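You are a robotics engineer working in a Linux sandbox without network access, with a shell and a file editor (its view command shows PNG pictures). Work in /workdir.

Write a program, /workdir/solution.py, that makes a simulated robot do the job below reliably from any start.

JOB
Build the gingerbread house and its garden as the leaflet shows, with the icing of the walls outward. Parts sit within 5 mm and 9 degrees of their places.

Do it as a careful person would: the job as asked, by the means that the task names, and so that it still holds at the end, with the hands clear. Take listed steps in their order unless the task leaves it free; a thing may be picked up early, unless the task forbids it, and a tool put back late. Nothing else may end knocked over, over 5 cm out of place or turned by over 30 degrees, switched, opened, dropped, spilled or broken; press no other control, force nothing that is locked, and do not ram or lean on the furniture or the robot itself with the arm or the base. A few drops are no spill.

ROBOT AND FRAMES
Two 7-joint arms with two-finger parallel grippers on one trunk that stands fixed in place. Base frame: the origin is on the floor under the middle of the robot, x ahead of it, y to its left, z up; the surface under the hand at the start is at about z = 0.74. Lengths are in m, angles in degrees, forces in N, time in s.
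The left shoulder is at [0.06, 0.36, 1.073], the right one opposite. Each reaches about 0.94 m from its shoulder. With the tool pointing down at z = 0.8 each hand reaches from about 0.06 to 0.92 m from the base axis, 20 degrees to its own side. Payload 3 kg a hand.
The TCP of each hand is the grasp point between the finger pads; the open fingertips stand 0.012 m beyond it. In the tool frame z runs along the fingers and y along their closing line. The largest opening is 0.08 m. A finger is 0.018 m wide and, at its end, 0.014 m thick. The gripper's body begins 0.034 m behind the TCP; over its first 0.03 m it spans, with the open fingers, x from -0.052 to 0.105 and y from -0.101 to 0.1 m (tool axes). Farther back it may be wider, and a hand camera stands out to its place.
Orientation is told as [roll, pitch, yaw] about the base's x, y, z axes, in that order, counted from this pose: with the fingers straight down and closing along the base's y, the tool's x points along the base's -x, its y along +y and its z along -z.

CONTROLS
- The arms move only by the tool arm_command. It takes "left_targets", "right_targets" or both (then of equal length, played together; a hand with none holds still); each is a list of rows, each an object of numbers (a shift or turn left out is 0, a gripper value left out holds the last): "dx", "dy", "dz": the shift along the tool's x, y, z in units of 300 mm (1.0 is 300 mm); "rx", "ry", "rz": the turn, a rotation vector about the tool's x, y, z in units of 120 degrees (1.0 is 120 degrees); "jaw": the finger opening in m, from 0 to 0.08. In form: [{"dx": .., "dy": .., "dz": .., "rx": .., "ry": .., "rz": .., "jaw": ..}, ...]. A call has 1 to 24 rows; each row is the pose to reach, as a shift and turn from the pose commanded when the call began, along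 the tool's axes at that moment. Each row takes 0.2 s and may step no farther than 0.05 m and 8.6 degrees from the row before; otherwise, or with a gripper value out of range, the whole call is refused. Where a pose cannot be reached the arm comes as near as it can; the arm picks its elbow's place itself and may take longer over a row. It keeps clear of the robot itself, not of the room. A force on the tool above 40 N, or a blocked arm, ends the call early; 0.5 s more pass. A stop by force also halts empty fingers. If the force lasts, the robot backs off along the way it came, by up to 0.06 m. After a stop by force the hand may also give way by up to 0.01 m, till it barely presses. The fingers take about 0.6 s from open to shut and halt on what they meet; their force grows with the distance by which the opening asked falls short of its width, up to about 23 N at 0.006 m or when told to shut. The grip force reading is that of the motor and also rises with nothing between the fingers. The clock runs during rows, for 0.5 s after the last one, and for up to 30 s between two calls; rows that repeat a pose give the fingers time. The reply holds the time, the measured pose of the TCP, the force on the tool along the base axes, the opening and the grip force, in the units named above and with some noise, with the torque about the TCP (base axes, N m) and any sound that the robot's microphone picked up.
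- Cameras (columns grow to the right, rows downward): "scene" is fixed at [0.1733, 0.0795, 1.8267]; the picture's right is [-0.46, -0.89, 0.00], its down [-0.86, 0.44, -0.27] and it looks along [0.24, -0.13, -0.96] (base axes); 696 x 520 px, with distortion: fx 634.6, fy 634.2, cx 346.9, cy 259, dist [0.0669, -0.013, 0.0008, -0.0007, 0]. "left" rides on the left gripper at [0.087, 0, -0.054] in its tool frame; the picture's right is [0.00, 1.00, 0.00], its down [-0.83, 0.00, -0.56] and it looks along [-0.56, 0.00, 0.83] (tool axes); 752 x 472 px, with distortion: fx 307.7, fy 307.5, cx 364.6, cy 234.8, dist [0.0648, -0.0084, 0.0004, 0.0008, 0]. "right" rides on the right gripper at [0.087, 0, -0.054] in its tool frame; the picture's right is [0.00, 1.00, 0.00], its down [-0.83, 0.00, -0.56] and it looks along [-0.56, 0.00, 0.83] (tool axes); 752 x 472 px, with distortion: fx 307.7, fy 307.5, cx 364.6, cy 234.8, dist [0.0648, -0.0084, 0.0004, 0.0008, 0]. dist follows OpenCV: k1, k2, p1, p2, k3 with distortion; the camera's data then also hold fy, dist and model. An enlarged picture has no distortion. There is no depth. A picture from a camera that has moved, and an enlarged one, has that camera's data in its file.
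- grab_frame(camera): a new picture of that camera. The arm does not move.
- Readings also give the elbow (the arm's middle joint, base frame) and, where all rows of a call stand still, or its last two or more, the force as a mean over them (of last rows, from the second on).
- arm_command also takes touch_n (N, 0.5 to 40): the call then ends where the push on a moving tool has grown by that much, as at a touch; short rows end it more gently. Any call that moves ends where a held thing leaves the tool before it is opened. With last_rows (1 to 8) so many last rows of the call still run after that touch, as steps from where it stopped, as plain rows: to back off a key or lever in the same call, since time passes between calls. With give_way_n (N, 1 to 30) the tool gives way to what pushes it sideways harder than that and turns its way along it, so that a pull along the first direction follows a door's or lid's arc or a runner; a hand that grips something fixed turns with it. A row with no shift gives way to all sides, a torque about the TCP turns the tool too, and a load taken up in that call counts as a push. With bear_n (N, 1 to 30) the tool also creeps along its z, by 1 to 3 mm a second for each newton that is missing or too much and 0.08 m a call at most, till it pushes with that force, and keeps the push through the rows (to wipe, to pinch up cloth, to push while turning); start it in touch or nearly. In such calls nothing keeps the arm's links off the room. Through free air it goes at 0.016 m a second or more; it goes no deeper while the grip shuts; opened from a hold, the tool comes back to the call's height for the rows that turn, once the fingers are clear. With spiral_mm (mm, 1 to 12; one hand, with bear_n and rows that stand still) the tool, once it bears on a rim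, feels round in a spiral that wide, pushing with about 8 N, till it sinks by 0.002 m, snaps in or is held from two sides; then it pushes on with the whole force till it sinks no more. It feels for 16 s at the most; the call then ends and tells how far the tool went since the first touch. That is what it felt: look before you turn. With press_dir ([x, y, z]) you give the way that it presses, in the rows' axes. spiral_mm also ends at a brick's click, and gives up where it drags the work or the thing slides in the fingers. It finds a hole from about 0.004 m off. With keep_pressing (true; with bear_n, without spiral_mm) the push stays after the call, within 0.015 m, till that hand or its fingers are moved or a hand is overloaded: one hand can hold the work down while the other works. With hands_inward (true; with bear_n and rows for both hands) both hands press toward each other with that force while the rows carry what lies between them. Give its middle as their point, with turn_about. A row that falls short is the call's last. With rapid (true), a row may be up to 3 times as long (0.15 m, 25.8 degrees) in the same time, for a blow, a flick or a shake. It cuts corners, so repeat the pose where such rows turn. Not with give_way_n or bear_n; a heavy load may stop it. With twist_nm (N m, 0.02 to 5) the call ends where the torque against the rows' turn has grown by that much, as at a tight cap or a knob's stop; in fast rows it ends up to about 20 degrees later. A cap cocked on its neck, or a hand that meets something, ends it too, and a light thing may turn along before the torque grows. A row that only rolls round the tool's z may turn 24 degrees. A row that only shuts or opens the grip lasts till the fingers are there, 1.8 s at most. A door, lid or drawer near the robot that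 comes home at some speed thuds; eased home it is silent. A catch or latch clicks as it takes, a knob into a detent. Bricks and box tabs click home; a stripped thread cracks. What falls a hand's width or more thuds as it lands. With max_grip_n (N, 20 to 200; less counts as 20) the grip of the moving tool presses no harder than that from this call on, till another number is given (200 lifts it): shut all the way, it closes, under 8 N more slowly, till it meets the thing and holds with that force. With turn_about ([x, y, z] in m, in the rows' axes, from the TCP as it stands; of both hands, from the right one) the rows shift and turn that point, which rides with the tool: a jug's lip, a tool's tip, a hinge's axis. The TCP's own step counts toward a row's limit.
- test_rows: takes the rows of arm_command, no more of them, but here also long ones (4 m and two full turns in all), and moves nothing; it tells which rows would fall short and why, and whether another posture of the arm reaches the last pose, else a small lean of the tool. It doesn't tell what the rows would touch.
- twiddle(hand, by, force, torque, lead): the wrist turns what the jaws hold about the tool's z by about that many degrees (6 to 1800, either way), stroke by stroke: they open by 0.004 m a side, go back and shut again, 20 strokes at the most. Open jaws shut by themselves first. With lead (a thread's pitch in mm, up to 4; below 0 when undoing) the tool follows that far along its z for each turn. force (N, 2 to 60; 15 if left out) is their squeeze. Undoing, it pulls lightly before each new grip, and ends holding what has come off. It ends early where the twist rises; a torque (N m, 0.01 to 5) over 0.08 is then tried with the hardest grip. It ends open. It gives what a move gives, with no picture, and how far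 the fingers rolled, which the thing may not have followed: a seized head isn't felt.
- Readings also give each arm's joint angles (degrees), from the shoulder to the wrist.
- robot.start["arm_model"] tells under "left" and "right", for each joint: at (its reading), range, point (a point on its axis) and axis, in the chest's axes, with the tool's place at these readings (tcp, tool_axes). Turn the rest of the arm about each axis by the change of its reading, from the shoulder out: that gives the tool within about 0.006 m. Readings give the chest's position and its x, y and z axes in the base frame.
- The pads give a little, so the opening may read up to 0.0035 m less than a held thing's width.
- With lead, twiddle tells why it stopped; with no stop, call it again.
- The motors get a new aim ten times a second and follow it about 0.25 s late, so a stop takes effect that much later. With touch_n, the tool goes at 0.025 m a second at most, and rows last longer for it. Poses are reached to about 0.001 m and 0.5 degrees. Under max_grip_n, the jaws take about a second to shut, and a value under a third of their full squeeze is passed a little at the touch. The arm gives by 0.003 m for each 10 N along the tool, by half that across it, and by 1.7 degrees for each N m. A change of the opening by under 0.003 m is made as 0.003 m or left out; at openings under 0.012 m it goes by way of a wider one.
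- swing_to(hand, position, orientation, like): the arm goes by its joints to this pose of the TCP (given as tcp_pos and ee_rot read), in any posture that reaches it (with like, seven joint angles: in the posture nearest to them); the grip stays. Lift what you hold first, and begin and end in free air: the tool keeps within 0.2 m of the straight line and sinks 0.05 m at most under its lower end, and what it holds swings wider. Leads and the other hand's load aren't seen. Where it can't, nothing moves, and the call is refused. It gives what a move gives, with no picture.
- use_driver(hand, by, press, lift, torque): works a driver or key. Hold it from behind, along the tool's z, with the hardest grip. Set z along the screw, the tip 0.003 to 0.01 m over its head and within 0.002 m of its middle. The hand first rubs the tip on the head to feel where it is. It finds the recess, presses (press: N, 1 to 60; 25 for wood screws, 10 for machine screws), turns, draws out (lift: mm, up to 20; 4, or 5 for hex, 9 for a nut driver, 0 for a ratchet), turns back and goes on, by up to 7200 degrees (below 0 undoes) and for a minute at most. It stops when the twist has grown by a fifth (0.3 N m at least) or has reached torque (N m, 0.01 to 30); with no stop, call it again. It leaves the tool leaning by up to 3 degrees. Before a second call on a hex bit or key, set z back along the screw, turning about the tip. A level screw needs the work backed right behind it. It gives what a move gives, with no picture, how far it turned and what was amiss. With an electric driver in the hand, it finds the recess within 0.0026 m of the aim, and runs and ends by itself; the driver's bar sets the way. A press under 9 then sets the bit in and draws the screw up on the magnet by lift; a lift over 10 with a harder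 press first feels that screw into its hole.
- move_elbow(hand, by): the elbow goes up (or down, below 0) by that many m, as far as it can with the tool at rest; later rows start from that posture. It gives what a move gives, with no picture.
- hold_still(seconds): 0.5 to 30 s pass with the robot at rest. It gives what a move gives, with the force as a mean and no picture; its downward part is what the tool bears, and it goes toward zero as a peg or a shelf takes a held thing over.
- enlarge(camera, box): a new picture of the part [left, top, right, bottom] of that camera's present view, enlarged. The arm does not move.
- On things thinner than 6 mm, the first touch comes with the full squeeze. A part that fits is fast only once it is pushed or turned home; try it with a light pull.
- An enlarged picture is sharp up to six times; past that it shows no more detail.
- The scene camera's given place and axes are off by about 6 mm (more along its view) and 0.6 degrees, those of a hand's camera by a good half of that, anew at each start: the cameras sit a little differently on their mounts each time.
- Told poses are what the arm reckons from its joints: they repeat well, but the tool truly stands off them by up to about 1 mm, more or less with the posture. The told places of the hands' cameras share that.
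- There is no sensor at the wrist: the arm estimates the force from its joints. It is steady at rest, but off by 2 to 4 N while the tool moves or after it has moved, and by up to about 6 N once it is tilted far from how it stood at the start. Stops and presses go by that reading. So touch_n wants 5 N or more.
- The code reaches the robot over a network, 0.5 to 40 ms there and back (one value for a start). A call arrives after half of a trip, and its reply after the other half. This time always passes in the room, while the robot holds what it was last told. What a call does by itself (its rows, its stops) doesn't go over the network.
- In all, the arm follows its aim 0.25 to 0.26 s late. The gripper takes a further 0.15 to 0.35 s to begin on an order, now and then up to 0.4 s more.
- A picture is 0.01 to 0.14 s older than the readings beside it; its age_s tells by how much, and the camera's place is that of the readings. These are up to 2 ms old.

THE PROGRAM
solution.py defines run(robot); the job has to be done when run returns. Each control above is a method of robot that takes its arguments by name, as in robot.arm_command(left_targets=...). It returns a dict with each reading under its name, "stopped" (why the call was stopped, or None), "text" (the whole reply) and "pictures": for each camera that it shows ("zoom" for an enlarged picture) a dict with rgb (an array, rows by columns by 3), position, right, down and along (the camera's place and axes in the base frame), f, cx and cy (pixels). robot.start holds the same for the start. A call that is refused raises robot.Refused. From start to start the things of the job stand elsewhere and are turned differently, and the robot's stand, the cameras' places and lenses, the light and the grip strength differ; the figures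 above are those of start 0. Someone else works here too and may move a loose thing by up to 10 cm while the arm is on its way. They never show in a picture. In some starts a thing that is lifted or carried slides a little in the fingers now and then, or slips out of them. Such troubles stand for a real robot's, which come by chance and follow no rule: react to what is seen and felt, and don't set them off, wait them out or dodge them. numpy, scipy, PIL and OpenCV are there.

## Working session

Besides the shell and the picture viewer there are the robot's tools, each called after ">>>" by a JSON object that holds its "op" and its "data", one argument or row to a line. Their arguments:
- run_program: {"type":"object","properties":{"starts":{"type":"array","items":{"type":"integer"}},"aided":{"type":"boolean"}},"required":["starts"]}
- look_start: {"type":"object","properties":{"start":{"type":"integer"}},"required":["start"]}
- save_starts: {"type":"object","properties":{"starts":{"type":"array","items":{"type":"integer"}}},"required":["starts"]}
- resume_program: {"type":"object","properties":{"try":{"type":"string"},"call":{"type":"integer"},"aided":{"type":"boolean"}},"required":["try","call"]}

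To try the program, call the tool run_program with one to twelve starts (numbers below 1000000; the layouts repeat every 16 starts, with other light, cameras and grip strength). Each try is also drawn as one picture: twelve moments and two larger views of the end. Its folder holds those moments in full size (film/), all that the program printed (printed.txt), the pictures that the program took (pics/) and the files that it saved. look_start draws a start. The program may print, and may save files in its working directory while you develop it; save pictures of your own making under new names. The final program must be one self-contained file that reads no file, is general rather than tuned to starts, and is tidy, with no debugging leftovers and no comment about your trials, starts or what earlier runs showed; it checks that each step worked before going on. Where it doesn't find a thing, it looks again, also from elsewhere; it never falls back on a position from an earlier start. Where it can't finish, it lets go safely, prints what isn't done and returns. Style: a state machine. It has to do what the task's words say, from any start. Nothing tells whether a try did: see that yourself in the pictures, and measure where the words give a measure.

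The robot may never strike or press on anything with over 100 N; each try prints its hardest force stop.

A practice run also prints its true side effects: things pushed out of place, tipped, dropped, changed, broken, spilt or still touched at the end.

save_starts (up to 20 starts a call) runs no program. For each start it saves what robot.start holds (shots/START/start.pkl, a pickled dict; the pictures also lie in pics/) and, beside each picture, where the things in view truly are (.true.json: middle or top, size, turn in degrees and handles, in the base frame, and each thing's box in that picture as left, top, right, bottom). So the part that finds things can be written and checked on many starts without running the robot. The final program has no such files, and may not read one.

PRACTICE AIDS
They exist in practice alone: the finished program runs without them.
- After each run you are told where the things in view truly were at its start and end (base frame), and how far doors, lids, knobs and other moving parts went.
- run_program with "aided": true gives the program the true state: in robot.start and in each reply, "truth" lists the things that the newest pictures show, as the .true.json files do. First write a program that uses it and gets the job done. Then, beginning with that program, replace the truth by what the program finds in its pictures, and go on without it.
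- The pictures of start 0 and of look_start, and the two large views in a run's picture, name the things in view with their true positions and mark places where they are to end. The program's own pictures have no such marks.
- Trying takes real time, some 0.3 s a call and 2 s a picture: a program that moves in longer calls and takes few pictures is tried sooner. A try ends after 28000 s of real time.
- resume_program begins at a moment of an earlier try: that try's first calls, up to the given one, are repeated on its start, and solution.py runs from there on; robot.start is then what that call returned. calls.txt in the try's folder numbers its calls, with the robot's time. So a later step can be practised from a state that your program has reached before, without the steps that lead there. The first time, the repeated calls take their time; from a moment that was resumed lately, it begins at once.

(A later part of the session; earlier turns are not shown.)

View /workdir/pics/b.png

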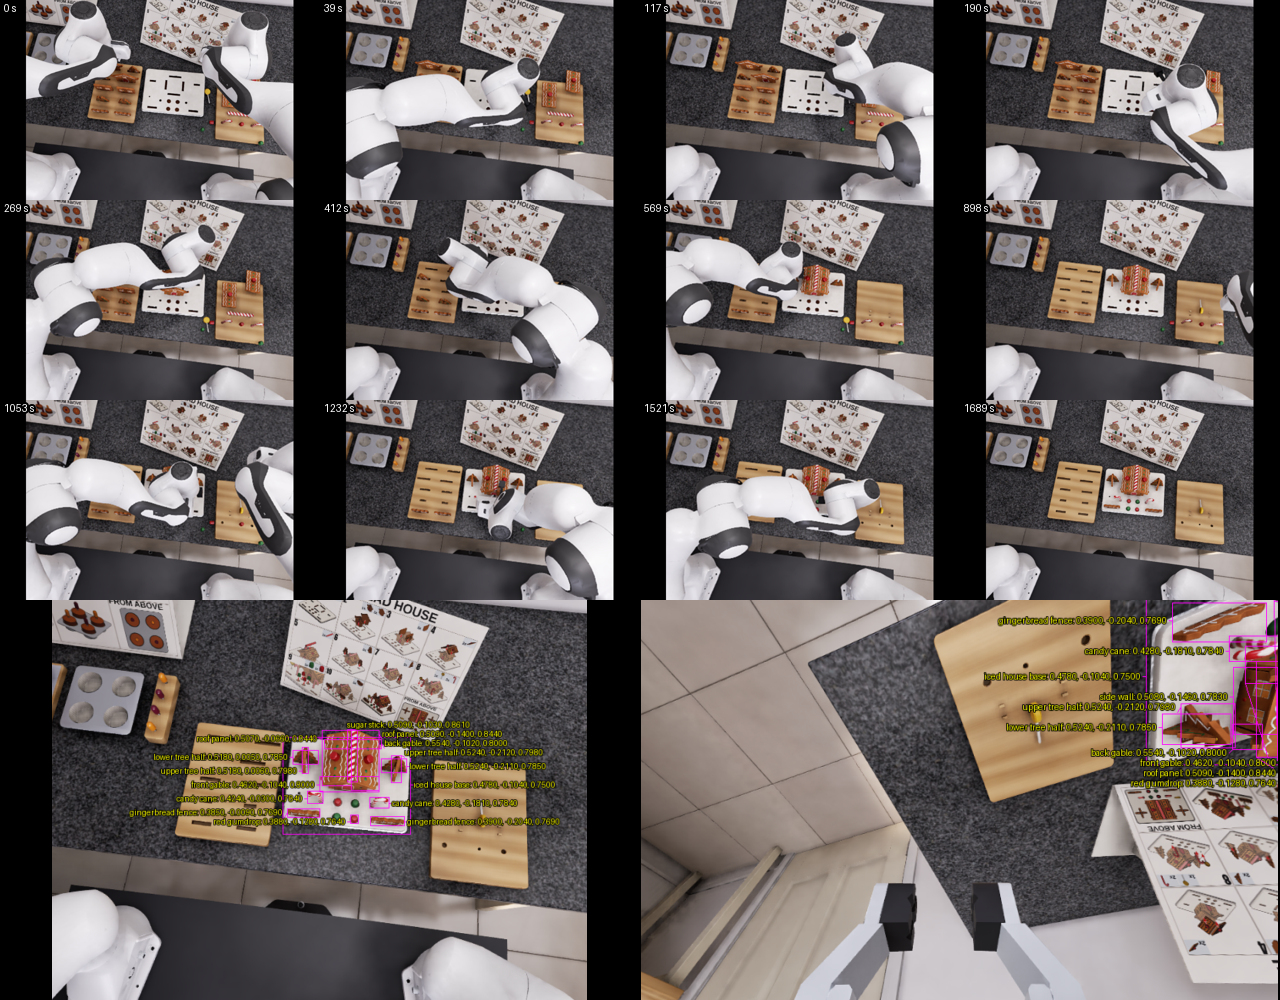

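```bash
cd /workdir; seg(){ awk -v a="^$2 CHOOSE" -v b="^$3 CHOOSE" '$0~a{f=1} $0~b{f=0} f' runs/045_start$1/log.txt; }; seg 108 11 12 | grep -v "rival\|measure LOLL" | cut -c1-200 | sed -n '5,48p'; sed -n '/^45[0-9] /p;/^46[0-9] /p;/^47[0-9] /p' runs/045_start108/calls.txt | tr '\n' ';'; echo;  seg 110 11 12 | cut -c1-200 | head -32
```

```text
   lollipop right cost 5.6 w 29.3 hold [ -0.  -11.7   1.    0.   50.  -90. ] gap 7 tool [ 716.4 -336.5  775.2    0.   -40.1   96.2]
11 PICK call 417 clock 696
   #307 approach LOLLIPOP v[421] q=0.98/0.98 s55 d=[-0.3 -0.3  0.7 -0.1  0.1  0. ]
   opening 27.5 squeeze 10 width 29.3
11 CARRY call 425 clock 710
   cost 1.9 gap 7 drop 0 height 46 tool [ 556.5  101.5  805.    -0.    50.  -175.5]
11 ALIGN call 429 clock 723
   #308 follow BASE v[431] q=0.97/0.97 s150 d=[-0.6 -0.3 -0.  -0.  -0.   0.1]
   #309 anchor BASE v[431] q=0.97/0.97 s137 d=[-0.5 -0.3 -0.  -0.  -0.   0. ]
   #310 has_turned LOLLIPOP v[431] q=0.96/0.96 s27 d=[-0.2  0.3 -0.5 -0.2  0.   0.1]
11 MEASURE call 431 clock 724
   #315 follow BASE v[434] q=0.99/0.99 s138 d=[-0.5 -0.2  0.  -0.  -0.   0.1]
   #316 anchor BASE v[434] q=0.99/0.99 s137 d=[-0.4 -0.2  0.  -0.  -0.   0. ]
   #317 anchor BASE v[438] q=0.74/0.97 s69 d=[-0.1 -0.9  0.2  0.   0.   0. ]
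   #318 anchor BASE v[442] q=0.54/0.98 s87 d=[-1.1 -0.4 -0.3 -0.  -0.  -0.1]
   held [-0.3  0.4 -0.8  0.4  0.6  0.4]
11 ALIGN call 442 clock 739
   #326 follow BASE v[444] q=0.98/0.98 s138 d=[-0.5 -0.2  0.1 -0.  -0.   0. ]
   #327 anchor BASE v[444] q=0.99/0.99 s136 d=[-0.4 -0.2  0.1 -0.  -0.   0. ]
   #328 has_turned LOLLIPOP v[444] q=0.96/0.96 s27 d=[ 0.  -0.  -0.3 -0.2  0.  -0. ]
11 ALIGN call 446 clock 743
   #333 follow BASE v[448] q=0.94/0.94 s145 d=[-0.6 -0.4 -0.  -0.  -0.   0.1]
   #334 anchor BASE v[448] q=0.94/0.94 s145 d=[-0.6 -0.4 -0.  -0.  -0.   0.1]
   #335 has_turned LOLLIPOP v[448] q=0.96/0.96 s27 d=[ 0.  -0.  -0.3 -0.1  0.  -0.1]
11 SEAT call 448 clock 744
   #340 follow BASE v[452] q=0.93/0.93 s117 d=[-0.9  0.1 -0.  -0.  -0.   0.3]
   #341 anchor BASE v[452] q=0.93/0.93 s117 d=[-0.8  0.1  0.  -0.  -0.   0.2]
   #342 anchor BASE v[454] q=0.65/0.99 s84 d=[-1.1 -0.4 -0.2 -0.   0.   0. ]
   #343 has_turned LOLLIPOP v[454, 452] q=0.89/0.96 s50 d=[ 0.  -0.  -0.1  0.3  0.  -0.1]
11 RELEASE call 454 clock 751
11 VERIFY call 458 clock 757
   #347 follow BASE v[460] q=0.97/0.97 s189 d=[-0.8 -0.3  0.1 -0.  -0.   0.1]
   #348 anchor BASE v[460] q=0.97/0.97 s172 d=[-0.6 -0.3  0.1 -0.  -0.   0.1]
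   #349 anchor BASE v[462] q=0.69/0.98 s92 d=[-0.8 -0.5 -0.3 -0.   0.  -0. ]
   #350 judge LOLLIPOP v[462, 460] q=0.22/0.02 s15 d=[-1.2 -2.4  1.   2.6 -1.4  3.5]
   #351 judge LOLLIPOP v[462, 460] q=0.82/0.66 s56 d=[-3.8 -4.6 -0.4  6.1 -4.8 -0. ]
   SETBACK the right hand was held up
   cpu 7.4
11 RECOVER call 465 clock 774
11 CHOOSE call 465 clock 774
11 STUDY call 465 clock 774
   SETBACK the right hand was held up
11 RECOVER call 466 clock 775
11 CHOOSE call 466 clock 775
450 748.9 s arm_command;451 749.9 s hold_still;452 750.0 s grab_frame;453 751.0 s hold_still;454 751.1 s enlarge;455 752.4 s arm_command;456 753.9 s arm_command;457 755.2 s arm_command;458 756.6 s arm_command;459 757.6 s hold_still;460 757.6 s grab_frame;461 758.8 s hold_still;462 758.8 s enlarge;463 764.2 s arm_command;464 770.3 s arm_command;465 773.7 s arm_command;466 774.9 s arm_command;467 776.4 s arm_command;468 778.0 s arm_command;469 779.7 s arm_command;470 781.4 s arm_command;471 783.1 s arm_command;472 784.9 s arm_command;473 786.6 s arm_command;474 791.2 s swing_to;475 794.2 s swing_to;476 798.8 s swing_to;477 799.8 s hold_still;478 799.9 s enlarge;479 802.6 s swing_to;
11 CHOOSE call 390 clock 656
11 STUDY call 390 clock 656
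   #290 refine LOLLIPOP v[395, 399] q=0.98/1.00 s135 d=[-0.   0.9  0.5  0.  -0.1  0.1]
      at [ 358.7 -273.2  745.3   90.1   -0.1  102.3] rivals []
11 PLAN call 399 clock 672
   cpu 28.6
   lollipop left cost 20.8 w 29.81149896215766 hold [  2.7   7.5   1.7 -91.1 -32.1   2.1] gap 4 tool [ 357.2 -269.2  752.9    0.1   -1.8   70.1]
   NOTE chance relay
11 PICK call 399 clock 672
   #291 approach LOLLIPOP v[407] q=0.92/0.92 s65 d=[-0.3  0.2 -0.3 -0.1 -0.6  0. ]
   opening 27.8 squeeze 9 width 29.81149896215766
11 HAND_OVER call 411 clock 726
   SETBACK the fingers closed to 33 mm
11 RECOVER call 425 clock 763
11 HAND_OVER call 425 clock 763
   SETBACK the fingers closed to 33 mm
11 RECOVER call 437 clock 794
11 HAND_OVER call 437 clock 794
   SETBACK the fingers closed to 33 mm
11 RECOVER call 449 clock 824
   SETBACK there is no place to put the part down
11 RECOVER call 449 clock 824
   SETBACK there is no place to put the part down
11 RECOVER call 449 clock 824
   SETBACK there is no place to put the part down
11 RECOVER call 449 clock 824
   SETBACK there is no place to put the part down
11 RECOVER call 449 clock 824
   SETBACK there is no place to put the part down
11 RECOVER call 449 clock 824
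   SETBACK there is no place to put the part down
11 RECOVER call 449 clock 824
```

```bash
cd /workdir; seg(){ awk -v a="^$2 CHOOSE" -v b="^$3 (CHOOSE|INSPECT)" '$0~a{f=1} $0~b{f=0} f' runs/045_start$1/log.txt; }; seg 118 19 -1 | grep -v "rival\|anchor\|follow" | cut -c1-190 | sed -n '12,75p'; grep -h "hold_still\|relay" runs/04[345]*/log.txt | wc -l; grep -h -A1 "HAND_OVER" runs/04[1345]*/log.txt | grep -v HAND_OVER | cut -c1-50 | sed 's/call.*//; s/^[0-9]* //' | sort | uniq -c
```

```text
19 STUDY call 1024 clock 1752
   #733 refine FENCE v[1027, 1032] q=0.98/0.98 s211 d=[-0.  -0.5  0.6 -0.4  0.   0.1]
19 PLAN call 1032 clock 1765
   fence right cost 11.2 w 44 hold [  0.   11.  -11.5 -90.  -90.    0. ] gap 7 tool [ 414.9   81.9  754.7    0.    -0.4 -171.5]
   NOTE relay
19 PICK call 1032 clock 1765
   #734 approach FENCE v[1040] q=0.97/0.97 s112 d=[-0.7 -0.2  0.3 -0.1 -0.1  0. ]
   opening 41.8 squeeze 8 width 44
19 HAND_OVER call 1044 clock 1790
   SETBACK the fingers closed to 0 mm
19 RECOVER call 1056 clock 1819
19 HAND_OVER call 1056 clock 1819
   SETBACK the fingers closed to 0 mm
19 RECOVER call 1068 clock 1846
19 HAND_OVER call 1068 clock 1846
   SETBACK the fingers closed to 0 mm
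19 RECOVER call 1080 clock 1873
19 CARRY call 1080 clock 1873
   STOP 1085 arm_command row 15 (right hand): the held thing left the tool; the commanded pose is now the measured one [array([ 2.4, -1.4, -1. ]), array([-0.7, -1.4, -1.4])]
   SETBACK the right hand met something on its way
19 RECOVER call 1085 clock 1892
19 SEARCH call 1089 clock 1897
   #736 fit_part FENCE v[1094, 1097, 1100] q=0.00/0.00 s0 d=[ 0. -0.  0. -0. -0. -0.]
   #737 fit_part FENCE v[1094, 1097, 1100] q=0.00/0.00 s0 d=[-0. -0. -0. -0. -0. -0.]
   #738 fit_part FENCE v[1094, 1097, 1100] q=0.04/0.00 s12 d=[-0.   0.7 -0.1 -0.8  0.   0.3]
   #739 refine FENCE v[1094, 1097, 1100] q=0.81/0.73 s261 d=[ 0. -0.  0.  0.  0.  0.]
   #740 refine FENCE v[1094, 1097, 1100] q=0.81/0.73 s261 d=[  -0.4    2.2   -0.7    0.7  -14.6 -179.3]
   cpu 10.2
19 CHOOSE call 1100 clock 1916
19 STUDY call 1100 clock 1916
   #741 refine FENCE v[1103, 1107] q=0.92/0.88 s190 d=[ -2.1   0.8   0.6 -10.3  -0.5   0.5]
19 PLAN call 1107 clock 1934
   cpu 13.6
19 DRAG call 1107 clock 1934
   NOTE push(fence [135.  49.] cost -9.7 way [0. 0.] tool [ 481.4 -270.5  776.9   -3.9    3.8  109.8])
   #742 approach FENCE v[1111] q=0.74/0.74 s84 d=[ 1.7  0.6 -1.2 -0.  -0.2 -0.3]
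   STOP 1115 arm_command row 21 (right hand): the force on the tool changed by as much as was asked; the commanded pose now lies on the row's line, as far along as the tool got [array([2.3, 
   #744 refine FENCE v[1122, 1125, 1129] q=0.85/0.74 s290 d=[  9.9   0.1  -0.4  -0.4   0.  179.9]
   #745 refine FENCE v[1122, 1125, 1129] q=0.85/0.74 s290 d=[-10.3  -2.4   6.3  10.5  -0.3  -0.6]
   cpu 13.7
19 CHOOSE call 1129 clock 2000
19 STUDY call 1129 clock 2000
   #746 refine FENCE v[1132, 1135] q=0.93/0.98 s204 d=[ 1.  -0.8 -0.3  0.2 -0.3 -0. ]
19 PLAN call 1135 clock 2011
   fence right cost 12.1 w 44 hold [  0.   11.  -11.5 -90.  -90.    0. ] gap 7 tool [ 652.5 -200.6  772.3   -0.1    0.3  -96.8]
   NOTE relay
19 PICK call 1135 clock 2011
   #747 approach FENCE v[1139] q=0.93/0.93 s107 d=[-0.9  0.   0.1 -0.4  0.2  0.2]
   opening 41.8 squeeze 8 width 44
19 HAND_OVER call 1143 clock 2026
19 CARRY call 1156 clock 2062
   cost 1.7 gap 4 drop 5 height 46 tool [494.5  83.4 792.   -0.  -15.  -90.5]
19 ALIGN call 1160 clock 2073
   #750 has_turned FENCE v[1162] q=0.77/0.77 s62 d=[ 0.2 -0.  -0.3  0.2  0.  -0.1]
19 MEASURE call 1162 clock 2074
   #758 measure FENCE v[1174, 1169, 1165] q=0.93/0.89 s198 d=[-1.   0.4 -2.8  0.4 -0.2  0.5]
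   #759 measure FENCE v[1174, 1169, 1165] q=0.93/0.89 s199 d=[-0.9  0.4  3.9  0.4 -0.1  0.5]
   #760 measure FENCE v[1174, 1169, 1165] q=0.93/0.90 s201 d=[-0.8  0.4 10.6  0.4 -0.   0.6]
   #761 measure FENCE v[1174, 1169, 1165] q=0.38/0.24 s72 d=[-4.   0.9 -1.7  1.1 -0.1  1.2]
   #762 measure FENCE v[1174, 1169, 1165] q=0.92/0.90 s200 d=[-10.4   0.3  -0.8   0.2  15.5   0.5]
   #763 measure FENCE v[1174, 1169, 1165] q=0.89/0.95 s216 d=[  8.7   0.4  -2.    0.2 -15.4   0.6]
   #764 measure FENCE v[1174, 1169, 1165] q=0.51/0.38 s122 d=[ 3.5  0.1 -2.4  0.4 -4.8  0.8]
   cpu 3.6
   held [-1.   0.4 -2.8  0.4 -0.2  0.5]
39
      3   SETBACK the fingers closed to 0 mm
      3   SETBACK the fingers closed to 33 mm
     42 --
     37 CARRY 
```

```bash
cd /workdir; seg(){ awk -v a="^$2 CHOOSE" -v b="^$3 (CHOOSE|INSPECT)" '$0~a{f=1} $0~b{f=0} f' runs/045_start$1/log.txt; }; seg 109 6 7 | grep -v "rival\|anchor\|follow\|cpu" | cut -c1-190 | awk '/CARRY call 31/{f=1} f' | head -90 | grep -v "^      at"
```

```text
6 CARRY call 317 clock 505
   STOP 319 swing_to stopped (right hand): the held thing left the tool; the commanded pose is now the measured one [array([-1.5,  1.3,  0.5]), array([1.2, 0.2, 1.7])]
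   SETBACK the right arm was stopped: stopped (right hand): the held thing left the tool; the commanded pose is now the measured one
6 RECOVER call 319 clock 508
6 SEARCH call 322 clock 512
   #236 fit_part CANE v[325, 328, 332] q=0.54/0.27 s145 d=[ 0.3 -0.7  0.3 -1.1  0.1  0.3]
   #237 fit_part CANE v[325, 328, 332] q=0.76/0.80 s194 d=[ 0.5  0.8  1.   0.7 -0.7 -0.9]
   #238 refine LOLLIPOP v[325, 328, 332] q=0.91/0.93 s197 d=[-0.6  0.1  0.3  0.2  0.6 -0. ]
   #239 refine RED_GUMDROP v[325, 328, 332] q=0.95/0.91 s84 d=[-0.2 -0.4  0.2 -0.  -0.  11.1]
   #240 refine RED_GUMDROP v[325, 328, 332] q=0.86/0.74 s57 d=[-1.2 -0.6  0.4 -0.  -0.  -3.5]
   #241 refine GREEN_GUMDROP v[325, 328, 332] q=0.97/0.97 s82 d=[ 0.1 -0.2  0.4  0.   0.   7.7]
   #242 refine GREEN_GUMDROP v[325, 328, 332] q=0.80/0.63 s70 d=[ 0.  -0.1 -0.  -0.   0.   8.7]
   #243 refine GREEN_GUMDROP v[325, 328, 332] q=0.80/0.63 s70 d=[  9.    0.3  10.6  63.8 -74.7 -61.9]
   #244 judge STICK v[325, 328, 332] q=0.07/0.06 s18 d=[-1.4  1.5  1.  -0.1 -0.1 -0.2]
   #245 judge STICK v[325, 328, 332] q=0.00/0.00 s0 d=[ 4.  -0.5  6.8 -1.3  6.8 -0.7]
   #246 refine STICK v[325, 328, 332] q=0.87/0.89 s284 d=[ 0.2 -0.1 -0.   0.   0.1  0.1]
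6 CHOOSE call 332 clock 526
6 STUDY call 332 clock 526
   #247 refine STICK v[335, 338] q=0.97/0.95 s204 d=[ 0.1  0.5  0.5 -0.  -0.1 -0. ]
6 PLAN call 338 clock 541
   sugar stick right cost 5.3 w 14 hold [  6.   0. -40.  -0.  90.   0.] gap 4 tool [582.  -92.  770.3 -15.    0.1  58.8]
6 PICK call 338 clock 541
   #248 approach STICK v[342] q=0.00/0.00 s0 d=[ 0.  0.  0.  0. -0. -0.]
6 STUDY call 342 clock 548
   #249 refine STICK v[345, 349] q=0.01/0.02 s2 d=[ 0.  -0.1 -1.  -0.2 -0.  -0. ]
   #250 refine STICK v[345, 349] q=0.01/0.02 s2 d=[   0.6   -3.9    9.5 -175.7   -0.     0.1]
   #251 refine STICK v[345, 349] q=0.64/0.65 s60 d=[-0.   0.   0.2 -0.   0.   0. ]
   #252 refine STICK v[345, 349] q=0.64/0.65 s60 d=[  2.1  -2.2  -1.6   1.7   2.  -22.2]
6 PLAN call 349 clock 558
   sugar stick right cost 6.2 w 14 hold [  7.5   0.  -40.   -0.   90.    0. ] gap 7 tool [ 561.3 -224.4  772.3   -0.    -0.    58. ]
6 PICK call 349 clock 558
   #253 approach STICK v[353] q=0.43/0.43 s43 d=[-0.1  0.2 -0.4  0.1  0.1 -0. ]
   opening 13.3 squeeze 20 width 14
6 CARRY call 357 clock 575
   cost 2.1 gap 7 drop 4.5 height 16 tool [634.7  79.7 868.9   0.    0.    0. ]
6 ALIGN call 360 clock 581
   #256 has_turned STICK v[362] q=0.13/0.13 s10 d=[ 0.1 -0.3 -0.   0.4 -0.   0. ]
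6 MEASURE call 362 clock 582
   #261 measure STICK v[371, 368, 365] q=0.34/0.23 s73 d=[ 0.1  0.4 -2.5 -0.9 -0.4  0.6]
   #262 measure STICK v[371, 368, 365] q=0.32/0.23 s69 d=[ 6.6  0.5  1.  -0.8  0.3  0.4]
   #263 measure STICK v[371, 368, 365] q=0.20/0.22 s40 d=[ 3.5  2.4  1.4 -1.4  1.5 -2.7]
   #264 measure STICK v[371, 368, 365] q=0.09/0.19 s15 d=[ 3.1  3.1 -0.  -4.6 -1.2 -0.1]
   #265 measure STICK v[371, 368, 365] q=0.12/0.21 s26 d=[ 3.5  1.7 -2.1 -2.6  1.1  0.1]
   #266 measure STICK v[371, 368, 365] q=0.17/0.41 s28 d=[-1.  -0.4 -0.8  0.5  7.5 -0.5]
   #267 measure STICK v[371, 368, 365] q=0.04/0.08 s3 d=[-0.3  4.   0.5 -5.4 -1.6 -0.4]
   held [0. 0. 0. 0. 0. 0.]
6 ALIGN call 371 clock 593
   #270 has_turned STICK v[373] q=0.19/0.19 s14 d=[ 2.1  0.1  0.1 -0.   1.4 -0. ]
6 ALIGN call 375 clock 597
   #273 has_turned STICK v[377] q=0.20/0.20 s15 d=[ 0.6 -0.1  0.   0.1  0.2 -0. ]
6 SEAT call 377 clock 598
6 RELEASE call 379 clock 600
6 VERIFY call 382 clock 604
   #277 judge STICK v[386, 384] q=0.26/0.38 s45 d=[ 0.6 -0.3  0.2 -0.1 -0.9 -0. ]
   #278 judge STICK v[386, 384] q=0.37/0.40 s63 d=[ 2.9 -0.4 -5.2  0.   0.4  3.3]
   #281 judge STICK v[394, 391, 384] q=0.33/0.38 s102 d=[ 0.6 -0.3  0.2 -0.1 -0.3 -0.1]
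   #282 judge STICK v[394, 391, 384] q=0.34/0.36 s102 d=[ 3.7 -0.4  1.2 -0.1  0.7 -3.5]
   SETBACK the part does not sit in its place
6 RECOVER call 394 clock 619
6 CHOOSE call 394 clock 619
6 SEARCH call 394 clock 619
   #283 overlook BASE v[398, 400] q=0.66/0.66 s593 d=[-2.1 -1.4  0.  -0.  -0.   0. ]
   #284 overlook RACK v[398, 400] q=0.98/0.97 s220 d=[-0.5  0.1  0.   0.  -0.   0.1]
   #285 overlook BOARD v[398, 400] q=0.82/0.93 s216 d=[ 0.5 -3.4  0.   0.   0.  -1.8]
   #287 fit_part CANE v[404, 408, 412] q=0.79/0.78 s242 d=[-0.  -0.7 -0.  -0.3  0.5 -0.2]
   #288 fit_part CANE v[404, 408, 412] q=0.67/0.66 s183 d=[-0.   0.6 -0.3  1.2  1.   1.1]
   #289 refine LOLLIPOP v[404, 408, 412] q=0.92/0.86 s171 d=[ 1.   0.4 -0.4 -0.1  0.2 -0. ]
   #290 refine RED_GUMDROP v[404, 408, 412] q=0.99/1.00 s107 d=[ 0.6  0.  -0.2  0.   0.1 -2.6]
   #291 refine RED_GUMDROP v[404, 408, 412] q=0.96/1.00 s52 d=[ 0.8  0.7 -0.4  0.   0.  -7.8]
   #292 refine GREEN_GUMDROP v[404, 408, 412] q=0.99/1.00 s60 d=[ 0.5  0.2 -0.1 -0.1  0.  -4. ]
   #293 refine GREEN_GUMDROP v[404, 408, 412] q=0.89/0.94 s56 d=[ 0.9  0.4 -0.2 -0.   0.   4.1]
   #294 judge STICK v[404, 408, 412] q=0.00/0.00 s0 d=[-0. -0.  0. -0. -0.  0.]
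   #295 judge STICK v[404, 408, 412] q=0.00/0.00 s0 d=[-0. -0.  0. -0. -0.  0.]
   #296 judge STICK v[404, 408, 412] q=0.00/0.00 s0 d=[-0. -0.  0. -0. -0.  0.]
   #297 judge STICK v[404, 408, 412] q=0.00/0.00 s0 d=[-0. -0.  0. -0. -0.  0.]
   SETBACK not found
6 RECOVER call 412 clock 644
6 CHOOSE call 412 clock 644
6 SEARCH call 412 clock 644
   #299 fit_part CANE v[415, 419, 422] q=0.53/0.70 s88 d=[-1.2  1.3  0.2  1.1  0.6 -2.6]
   #300 refine LOLLIPOP v[415, 419, 422] q=0.90/0.95 s198 d=[-0.8 -0.5  0.1  0.  -0.1  0. ]
   #301 refine RED_GUMDROP v[415, 419, 422] q=0.93/0.97 s41 d=[ -1.9   8.7   8.9  65.4  73.7 -63.3]
   #302 refine GREEN_GUMDROP v[415, 419, 422] q=0.77/0.84 s34 d=[-0.7  0.1 -0.1  0.  -0.   1.7]
   #303 judge STICK v[415, 419, 422] q=0.46/0.46 s42 d=[-0.   0.5 -0.3  1.7  0.5  0.1]
   #304 judge STICK v[415, 419, 422] q=0.55/0.46 s68 d=[ 0.1  0.6 -4.   1.3  1.9  4.2]
   #305 refine STICK v[415, 419, 422] q=0.15/0.14 s24 d=[  -0.     0.     0.2 -179.3    0.     0. ]
   #306 refine STICK v[415, 419, 422] q=0.15/0.14 s24 d=[  -1.8   -1.6    0.3 -179.4   -4.5    1.1]
   #307 judge STICK v[415, 419, 422] q=0.46/0.46 s42 d=[-0.   0.5 -0.3  1.7  0.5  0.1]
   #308 judge STICK v[415, 419, 422] q=0.55/0.46 s68 d=[ 0.1  0.6 -4.   1.3  1.9  4.2]
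   #309 refine STICK v[415, 419, 422] q=0.15/0.14 s24 d=[  -0.     0.     0.2 -179.3    0.     0. ]
```

```bash
cd /workdir/dev; python show.py 045_start109 247 251 253 261 281 303; python sum.py 045 | grep -A12 start109 | grep -E "^(6|13)@" | cut -c480-1500
```

```text
i=0.15 pry sugar stick [737. -21. 790.] #313refi=0.13 #314refi=0.13 #317refi=0.13 #318refi=0.13 [SEAR: not found] SEARCH@433 [SEAR: not found] SEARCH@443 pry sugar stick [723.  58. 826.] SEARCH@477 r4.8  [0.9 0.1]s1.2
candy cane [ 48. -83.] cost -6.7 way [0. 0.] tool [515.    4.7 788.2  -1.  -24.1  48.5]) stop(DR907) #683refi=0.05 #684refi=0.05 #688fit_=0.00 #689fit_=0.00 #690fit_=0.00 r13.3 chance relay MEASURE@958[ 0. -1.7 -0.6 -1.3 -0.1 1.1]  [1.7 3. ]s0.8
```

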